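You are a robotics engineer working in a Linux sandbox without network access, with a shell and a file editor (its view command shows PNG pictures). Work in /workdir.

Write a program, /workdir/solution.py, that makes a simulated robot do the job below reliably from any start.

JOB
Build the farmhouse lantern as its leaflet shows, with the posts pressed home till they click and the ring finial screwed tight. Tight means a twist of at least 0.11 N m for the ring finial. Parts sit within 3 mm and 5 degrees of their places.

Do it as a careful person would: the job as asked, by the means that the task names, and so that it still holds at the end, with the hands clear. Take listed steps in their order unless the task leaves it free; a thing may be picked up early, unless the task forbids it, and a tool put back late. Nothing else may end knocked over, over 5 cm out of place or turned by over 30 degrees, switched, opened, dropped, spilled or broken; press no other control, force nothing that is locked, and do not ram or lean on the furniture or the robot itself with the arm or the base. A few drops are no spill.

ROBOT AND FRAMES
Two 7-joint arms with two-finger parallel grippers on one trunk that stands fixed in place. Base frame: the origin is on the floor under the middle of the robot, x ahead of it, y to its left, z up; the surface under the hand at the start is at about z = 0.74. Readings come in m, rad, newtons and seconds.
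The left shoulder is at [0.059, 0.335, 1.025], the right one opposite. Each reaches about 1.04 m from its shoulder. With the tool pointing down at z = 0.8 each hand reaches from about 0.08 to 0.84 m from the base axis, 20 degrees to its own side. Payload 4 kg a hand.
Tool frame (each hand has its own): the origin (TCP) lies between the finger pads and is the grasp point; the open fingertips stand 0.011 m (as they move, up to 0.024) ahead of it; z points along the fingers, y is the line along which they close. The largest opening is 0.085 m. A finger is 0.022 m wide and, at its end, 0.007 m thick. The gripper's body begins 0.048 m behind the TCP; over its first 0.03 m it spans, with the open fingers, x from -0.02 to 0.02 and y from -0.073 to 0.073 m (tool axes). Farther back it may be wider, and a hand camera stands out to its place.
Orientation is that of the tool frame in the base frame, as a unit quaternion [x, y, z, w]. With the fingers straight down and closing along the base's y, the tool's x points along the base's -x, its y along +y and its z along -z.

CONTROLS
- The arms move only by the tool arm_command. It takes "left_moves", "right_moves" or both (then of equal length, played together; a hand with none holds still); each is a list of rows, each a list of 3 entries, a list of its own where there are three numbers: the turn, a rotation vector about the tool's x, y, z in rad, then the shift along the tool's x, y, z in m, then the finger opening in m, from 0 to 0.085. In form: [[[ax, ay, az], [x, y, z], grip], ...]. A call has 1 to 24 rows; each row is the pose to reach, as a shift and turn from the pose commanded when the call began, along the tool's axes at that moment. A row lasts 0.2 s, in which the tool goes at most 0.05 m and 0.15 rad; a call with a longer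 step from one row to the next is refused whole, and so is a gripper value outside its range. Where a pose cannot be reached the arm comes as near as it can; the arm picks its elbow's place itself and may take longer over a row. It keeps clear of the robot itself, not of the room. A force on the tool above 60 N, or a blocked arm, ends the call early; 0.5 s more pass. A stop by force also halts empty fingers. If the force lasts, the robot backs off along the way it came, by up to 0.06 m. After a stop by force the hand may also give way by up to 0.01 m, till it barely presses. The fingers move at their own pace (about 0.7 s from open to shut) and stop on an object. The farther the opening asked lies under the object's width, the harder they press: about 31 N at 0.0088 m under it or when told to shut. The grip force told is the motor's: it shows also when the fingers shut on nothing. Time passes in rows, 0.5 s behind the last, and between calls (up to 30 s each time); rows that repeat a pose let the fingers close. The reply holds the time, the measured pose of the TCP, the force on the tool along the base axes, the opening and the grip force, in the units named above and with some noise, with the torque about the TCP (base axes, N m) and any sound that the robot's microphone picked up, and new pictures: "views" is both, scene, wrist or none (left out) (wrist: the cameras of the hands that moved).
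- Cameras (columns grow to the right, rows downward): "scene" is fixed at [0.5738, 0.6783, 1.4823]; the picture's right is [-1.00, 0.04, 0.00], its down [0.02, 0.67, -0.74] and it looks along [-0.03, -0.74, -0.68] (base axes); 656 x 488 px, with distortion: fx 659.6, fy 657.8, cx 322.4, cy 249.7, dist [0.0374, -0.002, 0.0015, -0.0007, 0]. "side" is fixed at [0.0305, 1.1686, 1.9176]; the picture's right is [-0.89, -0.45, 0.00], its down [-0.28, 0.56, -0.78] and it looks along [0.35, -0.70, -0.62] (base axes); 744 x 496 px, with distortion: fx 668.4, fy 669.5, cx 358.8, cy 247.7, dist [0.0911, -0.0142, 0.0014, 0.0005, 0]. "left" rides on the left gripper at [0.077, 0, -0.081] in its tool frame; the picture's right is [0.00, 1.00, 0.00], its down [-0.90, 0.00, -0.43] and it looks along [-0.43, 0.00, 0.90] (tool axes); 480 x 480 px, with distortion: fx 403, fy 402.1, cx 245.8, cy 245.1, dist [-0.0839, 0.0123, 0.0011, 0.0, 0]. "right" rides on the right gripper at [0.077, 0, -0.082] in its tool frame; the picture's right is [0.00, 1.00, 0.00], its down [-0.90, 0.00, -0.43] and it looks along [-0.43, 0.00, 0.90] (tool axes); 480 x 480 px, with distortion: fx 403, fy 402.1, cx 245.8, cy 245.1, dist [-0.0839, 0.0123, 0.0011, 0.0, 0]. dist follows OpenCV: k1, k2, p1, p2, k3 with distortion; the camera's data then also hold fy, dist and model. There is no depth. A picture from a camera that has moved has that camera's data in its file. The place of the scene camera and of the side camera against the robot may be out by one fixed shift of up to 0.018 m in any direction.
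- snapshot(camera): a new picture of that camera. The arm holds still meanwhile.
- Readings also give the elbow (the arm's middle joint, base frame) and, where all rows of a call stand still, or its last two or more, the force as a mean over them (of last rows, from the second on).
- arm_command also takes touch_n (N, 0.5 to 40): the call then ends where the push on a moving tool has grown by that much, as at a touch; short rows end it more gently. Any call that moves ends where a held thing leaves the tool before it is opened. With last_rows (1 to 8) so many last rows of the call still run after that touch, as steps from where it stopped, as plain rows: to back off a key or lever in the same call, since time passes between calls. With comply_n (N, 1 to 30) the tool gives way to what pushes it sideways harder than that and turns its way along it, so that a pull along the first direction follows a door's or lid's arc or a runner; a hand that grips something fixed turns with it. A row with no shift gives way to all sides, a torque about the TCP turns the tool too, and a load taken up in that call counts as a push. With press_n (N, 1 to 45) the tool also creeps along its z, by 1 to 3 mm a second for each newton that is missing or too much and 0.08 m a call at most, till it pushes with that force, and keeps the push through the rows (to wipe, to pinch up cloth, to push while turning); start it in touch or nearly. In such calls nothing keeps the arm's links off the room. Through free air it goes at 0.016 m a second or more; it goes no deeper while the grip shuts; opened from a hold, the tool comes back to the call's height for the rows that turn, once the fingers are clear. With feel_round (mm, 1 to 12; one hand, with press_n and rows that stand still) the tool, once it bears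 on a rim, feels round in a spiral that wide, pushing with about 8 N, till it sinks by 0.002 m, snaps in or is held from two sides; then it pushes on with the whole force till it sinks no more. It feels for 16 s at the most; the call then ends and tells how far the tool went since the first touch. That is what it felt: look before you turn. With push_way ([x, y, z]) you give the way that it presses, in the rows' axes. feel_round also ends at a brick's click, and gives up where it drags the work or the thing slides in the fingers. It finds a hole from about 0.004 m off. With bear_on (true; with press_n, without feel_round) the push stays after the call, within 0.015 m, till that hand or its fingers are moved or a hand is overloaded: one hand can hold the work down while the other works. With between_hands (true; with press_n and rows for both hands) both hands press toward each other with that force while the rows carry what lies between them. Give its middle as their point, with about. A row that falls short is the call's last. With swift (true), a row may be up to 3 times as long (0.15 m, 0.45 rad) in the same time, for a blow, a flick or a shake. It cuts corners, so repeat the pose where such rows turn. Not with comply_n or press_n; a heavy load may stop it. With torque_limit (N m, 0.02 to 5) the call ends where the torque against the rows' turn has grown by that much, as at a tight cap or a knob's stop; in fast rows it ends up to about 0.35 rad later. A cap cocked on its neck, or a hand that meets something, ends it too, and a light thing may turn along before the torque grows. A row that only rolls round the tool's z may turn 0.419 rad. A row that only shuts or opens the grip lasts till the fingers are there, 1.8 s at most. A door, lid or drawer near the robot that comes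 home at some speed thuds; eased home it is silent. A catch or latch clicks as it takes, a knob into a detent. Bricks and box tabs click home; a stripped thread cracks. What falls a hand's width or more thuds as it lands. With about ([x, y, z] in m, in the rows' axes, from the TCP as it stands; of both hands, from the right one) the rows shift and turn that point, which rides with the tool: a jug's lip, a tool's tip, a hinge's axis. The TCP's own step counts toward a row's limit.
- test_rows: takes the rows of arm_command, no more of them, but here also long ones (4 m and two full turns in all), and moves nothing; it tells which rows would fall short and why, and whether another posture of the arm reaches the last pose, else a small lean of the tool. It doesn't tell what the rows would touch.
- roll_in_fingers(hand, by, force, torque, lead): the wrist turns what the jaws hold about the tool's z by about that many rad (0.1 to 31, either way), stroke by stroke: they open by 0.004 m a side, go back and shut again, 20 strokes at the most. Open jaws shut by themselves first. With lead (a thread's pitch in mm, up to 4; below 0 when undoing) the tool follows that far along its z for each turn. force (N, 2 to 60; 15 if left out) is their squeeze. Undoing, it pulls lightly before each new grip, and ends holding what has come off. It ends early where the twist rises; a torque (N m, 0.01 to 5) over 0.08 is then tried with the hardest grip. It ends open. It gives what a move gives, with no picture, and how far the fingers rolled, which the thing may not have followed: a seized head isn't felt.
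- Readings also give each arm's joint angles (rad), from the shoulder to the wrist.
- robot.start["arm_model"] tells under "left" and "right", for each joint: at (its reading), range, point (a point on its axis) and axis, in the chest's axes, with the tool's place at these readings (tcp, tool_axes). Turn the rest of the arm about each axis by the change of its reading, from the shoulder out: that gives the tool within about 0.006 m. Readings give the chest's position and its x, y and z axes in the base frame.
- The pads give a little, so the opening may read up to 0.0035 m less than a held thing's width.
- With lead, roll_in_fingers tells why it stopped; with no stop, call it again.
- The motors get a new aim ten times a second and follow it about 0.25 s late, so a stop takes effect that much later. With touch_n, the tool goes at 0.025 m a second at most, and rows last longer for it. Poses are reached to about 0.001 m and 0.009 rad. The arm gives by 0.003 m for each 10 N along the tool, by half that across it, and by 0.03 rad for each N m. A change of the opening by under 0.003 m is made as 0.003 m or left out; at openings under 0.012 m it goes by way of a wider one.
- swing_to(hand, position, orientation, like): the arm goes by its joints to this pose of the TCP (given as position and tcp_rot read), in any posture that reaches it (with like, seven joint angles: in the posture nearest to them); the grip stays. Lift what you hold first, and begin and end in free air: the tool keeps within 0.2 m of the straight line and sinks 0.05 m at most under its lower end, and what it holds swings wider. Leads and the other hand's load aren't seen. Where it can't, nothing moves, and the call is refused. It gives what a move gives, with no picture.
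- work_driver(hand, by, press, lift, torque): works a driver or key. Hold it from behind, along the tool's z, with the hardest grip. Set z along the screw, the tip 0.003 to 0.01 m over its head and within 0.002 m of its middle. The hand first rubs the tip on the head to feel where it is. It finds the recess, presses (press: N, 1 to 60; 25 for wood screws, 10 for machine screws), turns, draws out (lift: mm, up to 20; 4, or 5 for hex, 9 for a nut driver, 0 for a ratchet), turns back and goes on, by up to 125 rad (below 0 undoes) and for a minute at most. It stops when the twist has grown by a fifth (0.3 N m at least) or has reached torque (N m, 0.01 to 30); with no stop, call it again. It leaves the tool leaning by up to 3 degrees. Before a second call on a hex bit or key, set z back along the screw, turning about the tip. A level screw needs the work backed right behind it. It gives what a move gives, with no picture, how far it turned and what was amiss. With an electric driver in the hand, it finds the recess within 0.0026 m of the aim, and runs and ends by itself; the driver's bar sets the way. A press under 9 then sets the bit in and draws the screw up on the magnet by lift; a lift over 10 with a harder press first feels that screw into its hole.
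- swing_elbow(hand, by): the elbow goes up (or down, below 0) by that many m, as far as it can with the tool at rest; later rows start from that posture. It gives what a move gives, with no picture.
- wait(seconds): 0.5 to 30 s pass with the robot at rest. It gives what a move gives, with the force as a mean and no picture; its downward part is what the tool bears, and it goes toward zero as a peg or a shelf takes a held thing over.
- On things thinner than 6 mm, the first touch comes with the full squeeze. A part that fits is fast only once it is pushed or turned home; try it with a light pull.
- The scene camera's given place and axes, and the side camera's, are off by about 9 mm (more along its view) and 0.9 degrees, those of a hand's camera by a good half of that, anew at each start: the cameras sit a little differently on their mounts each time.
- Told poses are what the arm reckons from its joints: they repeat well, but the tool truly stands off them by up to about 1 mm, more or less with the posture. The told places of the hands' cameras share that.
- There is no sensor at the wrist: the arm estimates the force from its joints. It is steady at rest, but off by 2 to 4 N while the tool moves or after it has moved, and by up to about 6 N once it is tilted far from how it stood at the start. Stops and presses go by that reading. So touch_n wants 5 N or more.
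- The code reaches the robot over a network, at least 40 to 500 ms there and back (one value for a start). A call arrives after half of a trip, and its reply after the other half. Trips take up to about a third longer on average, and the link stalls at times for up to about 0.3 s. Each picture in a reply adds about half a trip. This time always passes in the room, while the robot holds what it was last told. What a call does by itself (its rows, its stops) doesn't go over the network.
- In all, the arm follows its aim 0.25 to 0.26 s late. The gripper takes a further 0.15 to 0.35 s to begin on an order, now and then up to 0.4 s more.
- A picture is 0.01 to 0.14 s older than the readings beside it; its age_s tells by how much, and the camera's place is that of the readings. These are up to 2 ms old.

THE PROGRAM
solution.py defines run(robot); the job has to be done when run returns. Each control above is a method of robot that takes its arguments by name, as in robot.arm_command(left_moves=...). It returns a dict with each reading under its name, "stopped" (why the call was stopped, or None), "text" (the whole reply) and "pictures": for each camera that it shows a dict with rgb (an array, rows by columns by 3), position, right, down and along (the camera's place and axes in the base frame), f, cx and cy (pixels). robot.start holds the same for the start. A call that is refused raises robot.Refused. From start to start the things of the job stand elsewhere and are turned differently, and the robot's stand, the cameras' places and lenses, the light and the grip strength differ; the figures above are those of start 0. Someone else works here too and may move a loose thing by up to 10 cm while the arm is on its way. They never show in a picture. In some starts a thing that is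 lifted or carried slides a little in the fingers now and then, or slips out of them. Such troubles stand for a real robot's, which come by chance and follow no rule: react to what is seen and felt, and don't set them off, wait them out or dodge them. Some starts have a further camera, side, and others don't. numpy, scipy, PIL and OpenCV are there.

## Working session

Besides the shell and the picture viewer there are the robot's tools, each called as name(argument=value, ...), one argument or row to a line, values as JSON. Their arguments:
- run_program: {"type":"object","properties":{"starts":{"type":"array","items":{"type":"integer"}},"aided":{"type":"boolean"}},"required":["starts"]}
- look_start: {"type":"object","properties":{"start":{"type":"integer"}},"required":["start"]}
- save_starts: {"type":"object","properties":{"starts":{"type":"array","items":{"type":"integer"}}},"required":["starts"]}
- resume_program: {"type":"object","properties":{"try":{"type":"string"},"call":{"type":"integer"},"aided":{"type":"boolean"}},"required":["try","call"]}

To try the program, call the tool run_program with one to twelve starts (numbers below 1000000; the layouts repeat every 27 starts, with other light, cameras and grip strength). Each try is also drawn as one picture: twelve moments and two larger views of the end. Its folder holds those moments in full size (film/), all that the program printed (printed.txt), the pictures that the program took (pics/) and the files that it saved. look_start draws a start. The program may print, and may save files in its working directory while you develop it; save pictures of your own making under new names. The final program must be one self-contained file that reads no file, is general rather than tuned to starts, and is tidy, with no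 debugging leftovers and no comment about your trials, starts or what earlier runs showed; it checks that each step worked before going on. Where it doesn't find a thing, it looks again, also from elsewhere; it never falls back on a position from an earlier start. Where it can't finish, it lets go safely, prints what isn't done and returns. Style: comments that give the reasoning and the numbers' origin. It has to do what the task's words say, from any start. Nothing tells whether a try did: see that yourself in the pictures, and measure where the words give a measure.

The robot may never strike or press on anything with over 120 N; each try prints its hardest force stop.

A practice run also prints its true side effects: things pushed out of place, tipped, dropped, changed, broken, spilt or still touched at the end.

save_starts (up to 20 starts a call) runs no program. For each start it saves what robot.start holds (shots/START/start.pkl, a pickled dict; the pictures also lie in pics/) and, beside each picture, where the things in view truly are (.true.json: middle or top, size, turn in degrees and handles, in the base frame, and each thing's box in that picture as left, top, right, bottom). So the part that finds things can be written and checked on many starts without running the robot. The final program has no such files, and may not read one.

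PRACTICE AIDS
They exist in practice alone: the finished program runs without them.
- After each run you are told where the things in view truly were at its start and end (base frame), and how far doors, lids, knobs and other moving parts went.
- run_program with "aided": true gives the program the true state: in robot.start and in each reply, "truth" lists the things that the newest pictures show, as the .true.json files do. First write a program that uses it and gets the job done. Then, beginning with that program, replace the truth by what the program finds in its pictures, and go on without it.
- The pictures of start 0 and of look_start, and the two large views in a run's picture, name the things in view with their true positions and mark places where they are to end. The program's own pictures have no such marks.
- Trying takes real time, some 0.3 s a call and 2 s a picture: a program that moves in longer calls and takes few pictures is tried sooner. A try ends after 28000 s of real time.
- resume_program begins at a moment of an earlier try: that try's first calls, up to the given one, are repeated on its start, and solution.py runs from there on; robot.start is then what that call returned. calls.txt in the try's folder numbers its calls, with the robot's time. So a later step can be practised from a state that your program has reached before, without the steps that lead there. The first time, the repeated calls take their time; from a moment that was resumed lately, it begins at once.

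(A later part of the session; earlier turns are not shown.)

View /workdir/tmp/a.png

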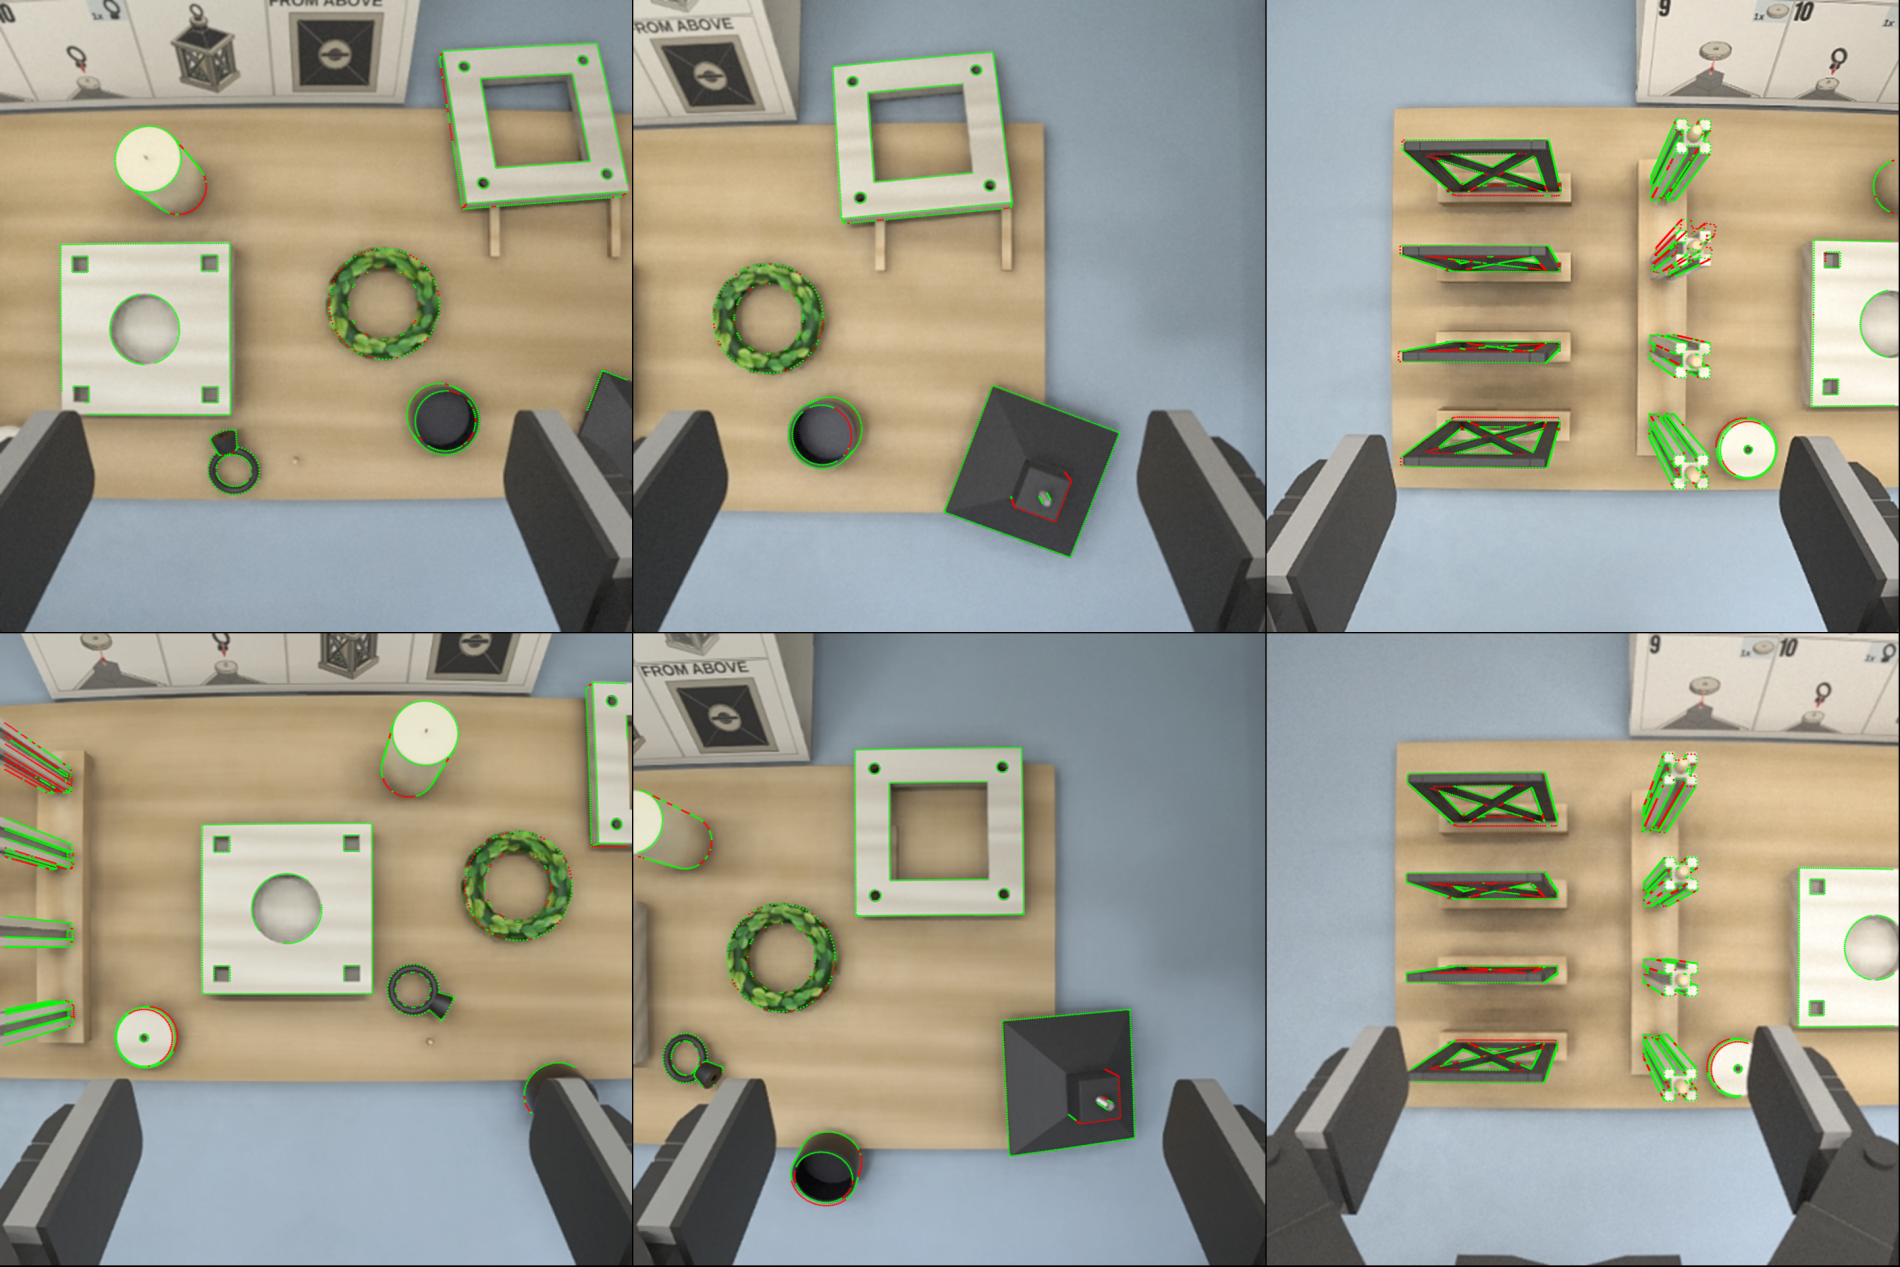

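```bash
cd /workdir; ls; ls src dev old; wc -l src/*; cat src/a_geom.py
```

```text
dev
old
pics
runs
shots
solution.py
src
start0
tmp
dev:
c1.py
d1.py
explib.py
h.py
layouts.pkl
mont.py
show.py
show1.py
t1.py
t2.py
t3.py
t4.py
t5.py
t6.py
t7.py
t8.py
t9.py

old:
a_geom.py
b_view.py
exp16.py

src:
a_geom.py
b_view.py
c_parts.py
d_arm.py
e_find.py
f_scene.py
  282 src/a_geom.py
  232 src/b_view.py
  195 src/c_parts.py
  247 src/d_arm.py
  114 src/e_find.py
  178 src/f_scene.py
 1248 total
import heapq
from functools import cached_property, lru_cache

import cv2
import numpy as np
from scipy.spatial import ConvexHull
from scipy.spatial.transform import Rotation

MM = 0.001
DEG = np.pi / 180
X, Y, Z = np.eye(3)


class Mishap(Exception):
    """A step went wrong in a way that a fresh look and another try may mend."""


# ------------------------------------------------------------------------------------------
# Rigid motions, as 4 x 4 matrices
# ------------------------------------------------------------------------------------------

def norm(v):
    return np.linalg.norm(v, axis=-1)


def unit(v):
    v = np.asarray(v, float)
    return v / np.maximum(norm(v), 1e-12)[..., None]


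def pose(axes=None, place=(0, 0, 0)):
    T = np.eye(4)
    if axes is not None:
        T[:3, :3] = axes
    T[:3, 3] = place
    return T


def shift(*by):
    return pose(place=by[0] if len(by) == 1 else by)


def turn(rotation_vector):
    return pose(cv2.Rodrigues(np.asarray(rotation_vector, float))[0])


def turn_about(point, rotation_vector):
    return shift(point) @ turn(rotation_vector) @ shift(-np.asarray(point))


def inv(T):
    return pose(T[:3, :3].T, -T[:3, :3].T @ T[:3, 3])


def apply(T, points):
    return np.asarray(points, float) @ T[:3, :3].T + T[:3, 3]


def rotvec(T):
    return Rotation.from_matrix(T[:3, :3]).as_rotvec()


def to_six(T):
    return np.r_[rotvec(T), T[:3, 3]]


def from_six(v):
    return shift(v[3:]) @ turn(v[:3])


def apart(A, B):
    """The distance and the angle between two poses."""
    return norm(A[:3, 3] - B[:3, 3]), norm(rotvec(inv(A) @ B))


def between(A, B, share):
    return A @ from_six(to_six(inv(A) @ B) * share)


def angle_between(a, b):
    return float(np.arctan2(norm(np.cross(a, b)), np.dot(a, b)))


def swing(a, b):
    """The shortest turn that takes direction a to direction b."""
    axis = np.cross(a, b)
    if norm(axis) < 1e-9:
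        axis = np.cross(a, X if abs(unit(a)[0]) < 0.9 else Y)
    return turn(unit(axis) * angle_between(a, b))


def wrap(angle, period=2 * np.pi):
    return (angle + period / 2) % period - period / 2


def heading(v):
    return np.arctan2(v[..., 1], v[..., 0])


def level(angle):
    """The horizontal unit vector with this heading."""
    return np.array([np.cos(angle), np.sin(angle), 0.0])


def upright(place, yaw=0.0):
    return shift(place) @ turn(Z * yaw)


def raised(T, by):
    return shift(0, 0, by) @ T


def backed(T, by):
    """A tool pose, drawn back along its fingers."""
    return T @ shift(0, 0, -by)


def tilt_of(T):
    return angle_between(T[:3, 2], Z)


def yaw_of(T):
    return heading((swing(T[:3, 2], Z) @ T)[:3, 0])


# ------------------------------------------------------------------------------------------
# Shapes: sampled edges (to compare with pictures) and convex solids (to hide and to hit)
# ------------------------------------------------------------------------------------------

def rectangle(half_x, half_y, z, x=0.0, y=0.0):
    return np.array([[x + a * half_x, y + b * half_y, z] for a, b in ((1, -1), (1, 1), (-1, 1), (-1, -1))])


def circle(radius, z, x=0.0, y=0.0, count=None):
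    count = count or (48 if radius > 15 else 16)
    a = np.arange(count) * 2 * np.pi / count
    return np.c_[x + radius * np.cos(a), y + radius * np.sin(a), np.full(count, float(z))]


def box(half_x, half_y, low, high, x=0.0, y=0.0):
    return np.vstack([rectangle(half_x, half_y, low, x, y), rectangle(half_x, half_y, high, x, y)])


class Solid:
    """The convex hull of some points (mm), kept as planes (m): normals @ p <= offsets inside."""

    def __init__(self, *points):
        points = np.vstack(points) * MM
        hull = ConvexHull(points)
        planes = np.unique(np.round(hull.equations, 6), axis=0)
        self.corners, self.triangles = points[hull.vertices], points[hull.simplices]
        self.normals, self.offsets = planes[:, :3], -planes[:, 3]
        self.middle = self.corners.mean(0)
        self.radius = norm(self.corners - self.middle).max()

    @cached_property
    def points(self):
        """Points along the edges. Two convex solids that overlap have an edge of one in the other."""
        spacing = max(3 * MM, self.radius / 12)
        a, b = self.triangles.reshape(-1, 3), np.roll(self.triangles, 1, 1).reshape(-1, 3)
        shares = np.linspace(0, 1, int(2 * self.radius / spacing) + 2)[:, None, None]
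        points = (a + shares * (b - a)).reshape(-1, 3)
        return np.vstack([self.corners, points[np.unique(np.round(points / spacing), axis=0, return_index=True)[1]]])

    def distance(self, points):
        """Below zero inside; outside never more than the true distance."""
        return (points @ self.normals.T - self.offsets).max(-1)

    def hides(self, eye, points, grow):
        """Which points lie behind this solid, grown by a margin, as seen from the eye."""
        rays = points - eye
        lengths = norm(rays)
        towards = self.middle - eye
        near = towards @ towards - np.maximum(rays @ towards / lengths, 0) ** 2 < (self.radius + 2 * abs(grow)) ** 2
        hidden = np.zeros(len(points), bool)
        if near.any():
            rate = rays[near] @ self.normals.T
            room = self.offsets + grow - self.normals @ eye
            at = room / np.where(np.abs(rate) < 1e-12, 1e-12, rate)
            enter = np.where(rate < 0, at, 0.0).max(1)
            leave = np.where(rate >= 0, at, np.inf).min(1)
            hidden[near] = (enter < leave) & (enter < 1 - 3 * max(grow, 0) / lengths[near])
        return hidden


class Shape:
    """Built from measures in mm. Every edge sample knows the normals of its two faces, which
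    tell from any side whether it is an outline, a crease or hidden. Of what is added while
    dark is set only the outline counts, since black faces barely differ."""

    SPACING = 2.0

    def __init__(self, dark=False):
        self.dark = dark
        self.solids = []
        self.samples = np.zeros((0, 14))  # place, direction, two normals, sharp, dark

    @cached_property
    def corners(self):
        return np.vstack([solid.corners for solid in self.solids])

    @cached_property
    def middle(self):
        return (self.corners.min(0) + self.corners.max(0)) / 2

    def edge(self, a, b, face, other_face, sharp=True):
        a, b = np.asarray(a, float), np.asarray(b, float)
        count = max(1, round(norm(b - a) / self.SPACING))
        points = a + (np.arange(count)[:, None] + 0.5) / count * (b - a)
        rest = np.r_[unit(b - a), unit(face), unit(other_face), sharp and not self.dark, self.dark]
        self.samples = np.vstack([self.samples, np.c_[points * MM, np.tile(rest, (count, 1))]])

    def solid(self, *corners):
        self.solids.append(Solid(*corners))

    def loft(self, low, high, draw="low high sides", hole=False, solid=True, below=None, above=None):
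        """The wall between two loops that run anticlockwise. below and above are the loops that
        the surface goes on to, where it doesn't end in a flat cap."""
        def walls(a, b):
            return unit(np.cross(np.roll(a + b, -1, 0) - a - b, b - a)) * (-1 if hole else 1)

        axis = unit(np.cross(low - low.mean(0), np.roll(low, -1, 0) - low.mean(0)).sum(0))
        wall = walls(low, high)
        under = np.tile(-axis, (len(low), 1)) if below is None else walls(below, low)
        over = np.tile(axis, (len(low), 1)) if above is None else walls(high, above)
        for i in range(len(low)):
            j = (i + 1) % len(low)
            if "low" in draw:
                self.edge(low[i], low[j], wall[i], under[i])
            if "high" in draw:
                self.edge(high[i], high[j], wall[i], over[i])
            if "sides" in draw:
                self.edge(low[j], high[j], wall[i], wall[j], sharp=wall[i] @ wall[j] < 0.85)
        if solid and not hole:
            step = max(1, len(low) // 24)
            self.solid(low[::step], high[::step])

    def torus(self, radius, tube, where, count):
        """A ring round the z axis of where (whose place is in mm)."""
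        loops = [apply(where, circle(radius + tube * np.cos(a), tube * np.sin(a), count=count))
                 for a in np.linspace(0, 2 * np.pi, 24, endpoint=False)]
        for k, loop in enumerate(loops):
            ahead = np.roll(loop, -1, 0) - loop
            faces = unit(np.cross(ahead, loop - loops[k - 1])), unit(np.cross(ahead, loops[(k + 1) % 24] - loop))
            rows = np.c_[(loop + ahead / 2) * MM, unit(ahead), faces[0], faces[1], np.zeros(count), np.full(count, self.dark)]
            self.samples = np.vstack([self.samples, rows])
        step = count // 12
        for i in range(0, count, step):
            self.solid(*[loop[[i, (i + step) % count]] for loop in loops[::3]])


class Body:
    """Solids at a pose, and how much further off than usual the hands keep from them."""

    def __init__(self, solids, T, padding=0.0):
        self.solids, self.T, self.padding = solids, T, padding


class Room:
    """Bodies, made ready for asking how near something comes to them."""

    def __init__(self, bodies):
        self.items = [(solid, inv(body.T), body.padding) for body in bodies for solid in body.solids]
        self.normals = np.vstack([solid.normals @ back[:3, :3] for solid, back, _ in self.items])
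        self.offsets = np.concatenate([solid.offsets - solid.normals @ back[:3, 3] + padding for solid, back, padding in self.items])
        self.firsts = np.cumsum([0] + [len(solid.offsets) for solid, _, _ in self.items[:-1]])

    def distances(self, points):
        return np.maximum.reduceat(points @ self.normals.T - self.offsets, self.firsts, axis=1)

    def gap(self, solids, T, enough):
        """The least distance of these solids from the room, or enough if it is more."""
        rough = self.distances(apply(T, [s.middle for s in solids])) - np.array([[s.radius] for s in solids])
        least = enough
        for i, k in sorted(np.argwhere(rough < enough), key=lambda pair: rough[tuple(pair)]):
            if rough[i, k] >= least or least < 0:
                break
            other, back, padding = self.items[k]
            M = back @ T
            least = min(least, other.distance(apply(M, solids[i].points)).min() - padding,
                        solids[i].distance(apply(inv(M), other.points)).min() - padding)
        return least
```

```bash
cd /workdir; cat src/b_view.py; cat src/c_parts.py
```

```text
# ------------------------------------------------------------------------------------------
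# Pictures, and fitting shapes to their edges
# ------------------------------------------------------------------------------------------

class Unknown:
    """A pose to be estimated, with its prior spread about and along its own axes."""

    def __init__(self, T, turn_sigma, shift_sigma):
        self.T = self.prior = np.array(T, float)
        self.sigma = np.r_[np.broadcast_to(turn_sigma, 3), np.broadcast_to(shift_sigma, 3)]


class Inverse:
    """The inverse of an Unknown, as a link in a chain of poses."""

    def __init__(self, of):
        self.of = of

    @property
    def T(self):
        return inv(self.of.T)


def product(chain):
    T = np.eye(4)
    for link in chain:
        T = T @ (link if isinstance(link, np.ndarray) else link.T)
    return T


def backwards(chain):
    return [inv(k) if isinstance(k, np.ndarray) else k.of if isinstance(k, Inverse) else Inverse(k) for k in chain[::-1]]


def slopes(chain, points, gains, unknowns):
    """How gains . (chain @ points) changes with small turns and shifts of the unknowns."""
    rows = np.zeros((len(points), 6 * len(unknowns)))
    for k, link in enumerate(chain):
        inverted = isinstance(link, Inverse)
        for column, unknown in enumerate(unknowns):
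            if unknown is (link.of if inverted else link):
                cut = k if inverted else k + 1
                local = gains @ product(chain[:cut])[:3, :3]
                moved = np.c_[np.cross(apply(product(chain[cut:]), points), local), local]
                rows[:, 6 * column:6 * column + 6] += -moved if inverted else moved
    return rows


def sample(image, pixels):
    """Bilinear look-up for any array of pixel places."""
    flat = pixels.reshape(-1, 2).astype(np.float32)
    padded = np.pad(flat, ((0, -len(flat) % 1024), (0, 0))).reshape(-1, 1024, 2)
    values = cv2.remap(image, padded, None, cv2.INTER_LINEAR, borderMode=cv2.BORDER_REPLICATE)
    return values.reshape((-1,) + image.shape[2:])[:len(flat)].reshape(pixels.shape[:-1] + image.shape[2:])


class View:
    """One picture. chain is the camera's pose as a product of known and unknown poses; screens
    are the bodies of the robot as they stood when it was taken."""

    def __init__(self, picture, chain, screens=()):
        self.picture, self.chain, self.screens = picture, list(chain), list(screens)
        self.focal = np.array([picture["f"], picture.get("fy", picture["f"])])
        self.centre = np.array([picture["cx"], picture["cy"]])
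        self.dist = np.asarray(picture.get("dist", np.zeros(5)), float)
        self.size = np.array(picture["rgb"].shape[1::-1])

    @cached_property
    def image(self):
        return cv2.GaussianBlur(self.picture["rgb"].astype(np.float32), (0, 0), 0.6)

    @property
    def T(self):
        return product(self.chain)

    def pixels(self, points):
        """Camera frame to pixels, by OpenCV's lens model. What is behind or far aside lands far out."""
        p = np.clip(points[..., :2] / np.maximum(points[..., 2:], 1e-3), -1.5, 1.5)
        x, y = p[..., 0], p[..., 1]
        k1, k2, p1, p2, k3 = self.dist
        r2 = x * x + y * y
        radial = 1 + r2 * (k1 + r2 * (k2 + r2 * k3))
        bent = np.stack([x * radial + 2 * p1 * x * y + p2 * (r2 + 2 * x * x),
                         y * radial + p1 * (r2 + 2 * y * y) + 2 * p2 * x * y], -1)
        return bent * self.focal + self.centre

    def project(self, points):
        return self.pixels(apply(inv(self.T), points))

    def inside(self, pixels, border=3):
        return ((pixels > border) & (pixels < self.size - 1 - border)).all(-1)

    def on_plane(self, pixels, z):
        """The points at height z that these pixels look at."""
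        K = np.array([[self.focal[0], 0, self.centre[0]], [0, self.focal[1], self.centre[1]], [0, 0, 1]])
        flat = cv2.undistortPoints(np.asarray(pixels, float).reshape(-1, 1, 2), K, self.dist)[:, 0]
        T = self.T
        rays = np.c_[flat, np.ones(len(flat))] @ T[:3, :3].T
        return T[:3, 3] + rays * ((z - T[2, 3]) / np.minimum(rays[:, 2], -1e-3))[:, None]

    def hidden(self, points, bodies):
        """Which of these points (base frame) lie behind the robot or one of the bodies."""
        eye = self.T[:3, 3]
        hidden = np.zeros(len(points), bool)
        for body in self.screens + list(bodies):
            back = inv(body.T)
            local, lens = apply(back, points), apply(back, eye)
            for solid in body.solids:
                if solid.distance(lens) > 3 * MM:
                    hidden |= solid.hides(lens, local, 0.8 * MM)
        return hidden


class Sight:
    """One shape in one view. chain leads from the shape's frame to the camera's; others are
    the bodies that may stand in front of it."""

    FAINT = 2.5  # grey levels per pixel; the grain alone gives up to about 2

    def __init__(self, view, shape, chain, others=()):
        self.view, self.shape, self.chain, self.others = view, shape, chain, others
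        self.choose()

    def choose(self):
        """Keep the edge samples that can be seen from the camera."""
        M = product(self.chain)
        eye = inv(M)[:3, 3]
        s = self.shape.samples
        towards = unit(eye - s[:, :3])
        first, second = (s[:, 6:9] * towards).sum(1), (s[:, 9:12] * towards).sum(1)
        # A crease beside a face that is seen nearly edge-on merges with that face's far edge.
        keep = ((first > 0) != (second > 0)) | ((s[:, 12] > 0) & (np.minimum(first, second) > 0.08))
        s = s[keep & (np.abs((s[:, 3:6] * towards).sum(1)) < 0.998)]
        s = s[self.view.inside(self.view.pixels(apply(M, s[:, :3])))]
        if len(s):
            for solid in self.shape.solids:
                s = s[~solid.hides(eye, s[:, :3], -0.25 * MM)]
            s = s[~self.view.hidden(apply(self.view.T @ M, s[:, :3]), self.others)]
        self.samples = s

    def lay_out(self):
        """Pixels of the samples, their outward normals in the picture, and how many pixels a
        sample moves along that normal for a step in the camera's frame."""
        M, s = product(self.chain), self.samples
        points = apply(M, s[:, :3])
        self.at = self.view.pixels(points)
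        slope = np.stack([self.view.pixels(points + 1e-5 * axis) - self.at for axis in np.eye(3)], -1) / 1e-5
        along = np.einsum("nij,nj->ni", slope, s[:, 3:6] @ M[:3, :3].T)
        normal = unit(along[:, ::-1] * [1, -1])
        gain = np.einsum("ni,nij->nj", normal, slope)
        sign = np.where((gain * ((s[:, 6:9] + s[:, 9:12]) @ M[:3, :3].T)).sum(1) < 0, -1.0, 1.0)[:, None]
        self.normal, self.gain = normal * sign, gain * sign
        # Samples closer than two pixels tell the same thing, so they share one vote.
        self.vote = np.minimum(norm(along) * self.shape.SPACING * MM / 2, 1.0)

    def measure(self, reach):
        """For each sample, how far along its normal the picture's edge lies, and how clear that is."""
        self.lay_out()
        steps = np.arange(-reach - 1.5, reach + 1.6, 0.5)
        line = self.at[:, None] + steps[:, None] * self.normal[:, None]
        beside = (self.normal[:, ::-1] * [1, -1])[:, None]
        profile = sum(sample(self.view.image, line + k * beside) for k in (-1, 0, 1)) / 3
        change = profile[:, 2:] - profile[:, :-2]
        strength = np.sqrt((change ** 2).mean(-1))
        strength[(self.samples[:, 13:] > 0) & (change.sum(-1) < 0)] = 0
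        before, here, after = strength[:, :-2], strength[:, 1:-1], strength[:, 2:]
        peak = (here >= before) & (here > after) & (here > self.FAINT)
        offset = steps[2:-2] + 0.25 * (before - after) / np.minimum(before - 2 * here + after, -1e-6) * peak
        merit = peak * np.sqrt(here) * np.exp(-0.5 * (offset / (0.7 * reach)) ** 2)
        best = np.arange(len(merit)), merit.argmax(1)
        self.offset = offset[best]
        self.clear = np.where(merit[best] > 0, np.clip(here[best] / 12, 0, 1), 0.0)

    def matched(self, within):
        """The votes of the samples that lie on an edge, and the votes of all that should show."""
        if not len(self.samples):
            return 0.0, 0.0
        self.measure(within + 1)
        return float(self.vote @ ((np.abs(self.offset) < within) & (self.clear > 0.25))), float(self.vote.sum())


def agreement(sights, within=1.2):
    """The share of the expected edges that the pictures show; a mere glimpse counts for little."""
    hits, total = np.sum([(0.0, 0.0)] + [sight.matched(within) for sight in sights], 0)
    return hits / (total + 8)


def unknowns_of(sights):
    links = [link.of if isinstance(link, Inverse) else link for sight in sights for link in sight.chain]
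    return list({id(link): link for link in links if isinstance(link, Unknown)}.values())


def fit(sights, reaches=(8, 6, 4, 3, 2, 2, 1.5)):
    """Move the unknown poses till the shapes' edges lie on the pictures' edges: robust least
    squares, with the search narrowing from round to round. One edge is found to about 0.15 px,
    but its samples all err alike; counting 1 px for each keeps the priors at their due weight."""
    unknowns = unknowns_of(sights)
    prior = np.concatenate([u.sigma for u in unknowns]) ** -2
    for number, reach in enumerate(reaches):
        if number in (2, 5):
            for sight in sights:
                sight.choose()
        seen = [sight for sight in sights if len(sight.samples)]
        if not seen:
            return
        for sight in seen:
            sight.measure(reach)
        J = np.vstack([slopes(sight.chain, sight.samples[:, :3], sight.gain, unknowns) for sight in seen])
        offsets = np.concatenate([sight.offset for sight in seen])
        weights = np.concatenate([sight.clear * sight.vote for sight in seen])
        away = np.concatenate([to_six(inv(u.prior) @ u.T) for u in unknowns])
        step = np.zeros(len(prior))
        for scale in (0.8, 0.5, 0.3, 0.25):
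            robust = weights / (1 + ((offsets - J @ step) / (scale * reach)) ** 2) ** 2
            step = np.linalg.solve(J.T @ (J * robust[:, None]) + np.diag(prior), J.T @ (robust * offsets) - prior * away)
        for k, u in enumerate(unknowns):
            u.T = u.T @ from_six(step[6 * k:6 * k + 6])


def doubt(sights, chain, points):
    """How well these sights can tell the x and y of points at the end of chain (worst sigma)."""
    unknowns = unknowns_of(sights)
    H = np.diag(np.concatenate([u.sigma for u in unknowns]) ** -2)
    for sight in sights:
        if len(sight.samples):
            sight.lay_out()
            J = slopes(sight.chain, sight.samples[:, :3], sight.gain, unknowns)
            H += J.T @ (J * sight.vote[:, None])
    J = slopes(chain, np.repeat(points, 2, 0), np.tile([X, Y], (len(points), 1)), unknowns)
    return float(np.sqrt(np.diag(J @ np.linalg.solve(H, J.T)).max()))


# ------------------------------------------------------------------------------------------
# The kit. All measures are in mm, taken from close pictures of the parts and from the jaws.
# ------------------------------------------------------------------------------------------

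PITCH = 52.0          # sockets, dowels and panels lie this far from the lantern's axis
POST_LENGTH = 130.0   # from shoulder to top, without tenon and dowel
CHIMNEY_TOP = 65.3    # above the roof's lip
STUD_TOP = 83.0
CORNERS = [(a * PITCH, b * PITCH) for a in (1, -1) for b in (1, -1)]


def base_shape():
    """Origin: the middle of the top face."""
    s = Shape()
    s.loft(rectangle(68, 68, -24), rectangle(68, 68, 0), "high")
    s.loft(circle(27.8, -12), circle(27.8, 0), "high", hole=True)
    for x, y in CORNERS:
        s.loft(rectangle(6.4, 6.4, -12, x, y), rectangle(6.4, 6.4, 0, x, y), "high", hole=True)
    return s


def holder_shape():
    s = Shape(dark=True)
    s.loft(circle(27, 0), circle(27, 26))
    s.dark = False
    s.loft(circle(24, 4), circle(24, 26), "high", hole=True)
    return s


def wreath_shape():
    s = Shape(dark=True)
    s.torus(37, 8, shift(0, 0, 8), 96)
    return s


def candle_shape():
    s = Shape()
    s.loft(circle(23.4, 0), circle(23.4, 78))
    return s


def post_shape():
    """Origin: the shoulder over the tenon. Each side has a groove 7.2 wide and 4 deep."""
    s = Shape()
    side = np.array([[10, -10, 0], [10, -3.6, 0], [6, -3.6, 0], [6, 3.6, 0], [10, 3.6, 0]])
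    loop = np.vstack([apply(turn(Z * k * np.pi / 2), side) for k in range(4)])
    s.loft(loop, loop + Z * POST_LENGTH, solid=False)
    for x, y, _ in rectangle(6.8, 6.8, 0):
        s.solid(box(3.2, 3.2, 0, POST_LENGTH, x, y))
    s.solid(box(6, 6, 0, POST_LENGTH))
    s.loft(rectangle(5.5, 5.5, -11), rectangle(6, 6, 0), "low sides")
    s.loft(circle(4, POST_LENGTH), circle(4, POST_LENGTH + 8), "sides")
    s.solid(circle(4, POST_LENGTH + 8, count=8), circle(2.5, POST_LENGTH + 11, count=8))
    return s


def panel_shape():
    """Origin: the middle of the lower edge; x is across. Bars 10 x 6, diagonals 7 x 4."""
    s = Shape(dark=True)
    outline = np.array([(0, -43.5, 0), (0, 43.5, 0), (0, 45.5, 2), (0, 45.5, 129), (0, -45.5, 129), (0, -45.5, 2)])
    s.loft(outline - 3 * X, outline + 3 * X, solid=False)
    for sign in (1, -1):
        for window in ([(-31.3, -54.5), (31.3, -54.5), (0, -6.4)], [(35.5, -48.1), (35.5, 48.1), (4.2, 0)]):
            loop = np.array([(0, sign * y, 64.5 + sign * z) for y, z in window])
            for i, half in enumerate((3, 2, 2)):
                a, b = loop[i], loop[(i + 1) % 3]
                for face in (X, -X):
                    s.edge(a + half * face, b + half * face, np.cross(X, b - a), face)
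        s.solid(box(3, 5, 2, 129, 0, sign * 40.5))
        s.solid(box(3, 43.5, 59.5 + sign * 59.5, 69.5 + sign * 59.5))
        s.solid([(x, sign * y, 64.5 + y * 54.5 / 35.5 + z) for x in (2, -2) for y in (35.5, -35.5) for z in (6.4, -6.4)])
    return s


def frame_shape():
    s = Shape()
    s.loft(rectangle(68, 68, 0), rectangle(68, 68, 12), solid=False)
    s.loft(rectangle(40, 40, 0), rectangle(40, 40, 12), "high", hole=True)
    for x, y in CORNERS:
        s.loft(circle(4.55, 0, x, y), circle(4.55, 12, x, y), "high", hole=True)
    for side in (54, -54):
        s.solid(box(68, 14, 0, 12, 0, side))
        s.solid(box(14, 68, 0, 12, side, 0))
    return s


def roof_shape():
    """Origin: the middle of the lip's underside."""
    s = Shape(dark=True)
    eave, verge, neck = rectangle(56, 56, 8), rectangle(56, 56, 11.5), rectangle(16, 16, 42)
    s.loft(rectangle(38.7, 38.7, 0), rectangle(38.7, 38.7, 8), "low sides")
    s.loft(eave, verge, "low sides", above=neck)
    s.loft(verge, neck, "low sides", below=eave)
    s.loft(neck, rectangle(16, 16, CHIMNEY_TOP), "high sides")
    s.dark = False
    s.loft(circle(3, CHIMNEY_TOP), circle(3, STUD_TOP - 1), "sides")
    return s


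def disc_shape():
    s = Shape()
    s.loft(circle(25, 1), circle(25, 8.5), above=circle(23.5, 10))
    s.loft(circle(25, 8.5), circle(23.5, 10), "high", below=circle(25, 1))
    s.loft(circle(3.5, 0), circle(3.5, 10), "high", hole=True)
    return s


def finial_shape():
    """Origin: the middle of the foot's underside; the ring lies in the x-z plane."""
    s = Shape(dark=True)
    s.torus(18, 3.3, shift(0, 0, 32.3) @ turn(X * np.pi / 2), 48)
    s.loft(circle(11, 0, count=24), circle(8, 13.5, count=24))
    return s


def fingertip(opening):
    """How far the fingertips stand ahead of the TCP: they swing on links 57 mm long."""
    return (24 - 57 + np.sqrt(57 ** 2 - (opening / MM / 2 - 6) ** 2)) * MM


class Grasp:
    """T is the tool's pose in the part's frame; cost is how much less sure it is than the best."""

    def __init__(self, T, width, cost):
        self.T, self.width, self.cost = T, width, cost


def pinch(point, closing, width, bites, leans, approach=-Z, cost=0.0):
    """Grasps that shut along closing on a point, with the fingertips so far beyond it (the first
    of the bites is best), and the hand leaning about that line by these degrees, either way."""
    grasps = []
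    for way in (closing, -closing):
        square = pose(np.c_[np.cross(way, approach), way, approach], np.array(point) * MM)
        for lean in sorted({sign * lean for lean in leans for sign in (1, -1)}):
            for rank, bite in enumerate(bites):
                T = square @ turn(Y * lean * DEG) @ shift(0, 0, bite * MM - fingertip(width * MM))
                grasps.append(Grasp(T, width * MM, cost + 0.5 * rank + (lean / 25) ** 2))
    return grasps


class Kind:
    """What is known of one sort of part beforehand.
    turns:   how many turns about its z leave it the same (0: it is round)
    rests:   the directions in it that can point down when it lies still, the proper one first
    entry:   how far above its seat it first meets the lantern
    feet:    the points that meet the lantern first
    early:   how far above its seat it is let go, where a finger can't follow it"""

    def __init__(self, name, shape, colour, turns, rests, grasps=(), entry=0.0, feet=((0, 0, 0),), early=0.0):
        self.name, self.shape, self.colour, self.turns, self.grasps = name, shape, colour, turns, grasps
        self.rests = [swing(unit(down), -Z) for down in rests]
        self.entry, self.feet, self.early = entry * MM, np.array(feet) * MM, early * MM
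        self.spins = np.array([turn(Z * 2 * np.pi * k / (turns or 24)) for k in range(turns or 24)])

    def nearest(self, T, like):
        """The pose that puts the part where T does, turned about its axis to be most like another."""
        yaw = yaw_of(inv(T) @ like)
        return T @ turn(Z * (yaw - wrap(yaw, 2 * np.pi / self.turns) if self.turns else yaw))


SLIGHT, STEEP = (0, 7, 14, 22), (0, 7, 14, 22, 30, 40, 50)

BASE = Kind("base", base_shape(), "white", 4, [-Z])
HOLDER = Kind("candle holder", holder_shape(), "black", 0, [-Z, X],
              pinch((0, 0, 21), Y, 54, (5, 3), SLIGHT)
              + pinch((0, 0, 13), Y, 54, (8,), STEEP, X, cost=4) + pinch((0, 0, 5), Y, 54, (6,), SLIGHT, Z, cost=4),
              entry=12)
WREATH = Kind("wreath", wreath_shape(), "green", 0, [-Z],
              pinch((0, 37, 8), Y, 18, (4, 2.5), SLIGHT), entry=16, early=12.5)
CANDLE = Kind("candle", candle_shape(), "white", 0, [-Z, X],
              pinch((0, 0, 62), Y, 46.7, (14,), STEEP + (60, 70))
              + pinch((0, 0, 14), Y, 46.7, (10,), STEEP, X, cost=6),
              entry=22.5)
POST = Kind("post", post_shape(), "white", 4, [-Z, X],
            pinch((0, 0, 116), Y, 20, (14,), STEEP)
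            + pinch((0, 0, 45), Y, 20, (7, 4), SLIGHT, X, cost=6),
            entry=11, feet=[(0, 0, -11)])
PANEL = Kind("panel", panel_shape(), "black", 2, [-Z, X],
             pinch((0, 0, 123), X, 6, (14,), STEEP)
             + pinch((0, 0, 5), Z, 10, (2,), (0,), X, cost=8) + pinch((0, 40.5, 55), Y, 10, (2,), (0,), X, cost=7),
             entry=POST_LENGTH, feet=[(0, 43, 0), (0, -43, 0)])
FRAME = Kind("top frame", frame_shape(), "white", 4, [-Z],
             pinch((0, 54, 7), Y, 28, (3.5, 1.5, 0), SLIGHT + (30,)),
             entry=11, feet=[(x, y, 0) for x, y in CORNERS])
ROOF = Kind("roof", roof_shape(), "black", 4, [-Z, (0.8, 0, 0.6)],
            pinch((0, 0, 56), Y, 32, (8, 5), STEEP + (65, 80, 95)),
            entry=8, feet=rectangle(38, 38, 0))
DISC = Kind("disc", disc_shape(), "white", 0, [-Z],
            pinch((0, 0, 5), Y, 50, (5, 3, 1.5), SLIGHT), entry=STUD_TOP - CHIMNEY_TOP)
FINIAL = Kind("ring finial", finial_shape(), "black", 2, [-Z, (0, 1, 0.155)],
              pinch((0, 0, 32.3), Y, 6.6, (14,), SLIGHT)
              + pinch((0, 0, 30), X, 42.6, (4, 2.5), SLIGHT + (30,), Y, cost=6),
              entry=STUD_TOP - CHIMNEY_TOP - 10)
```

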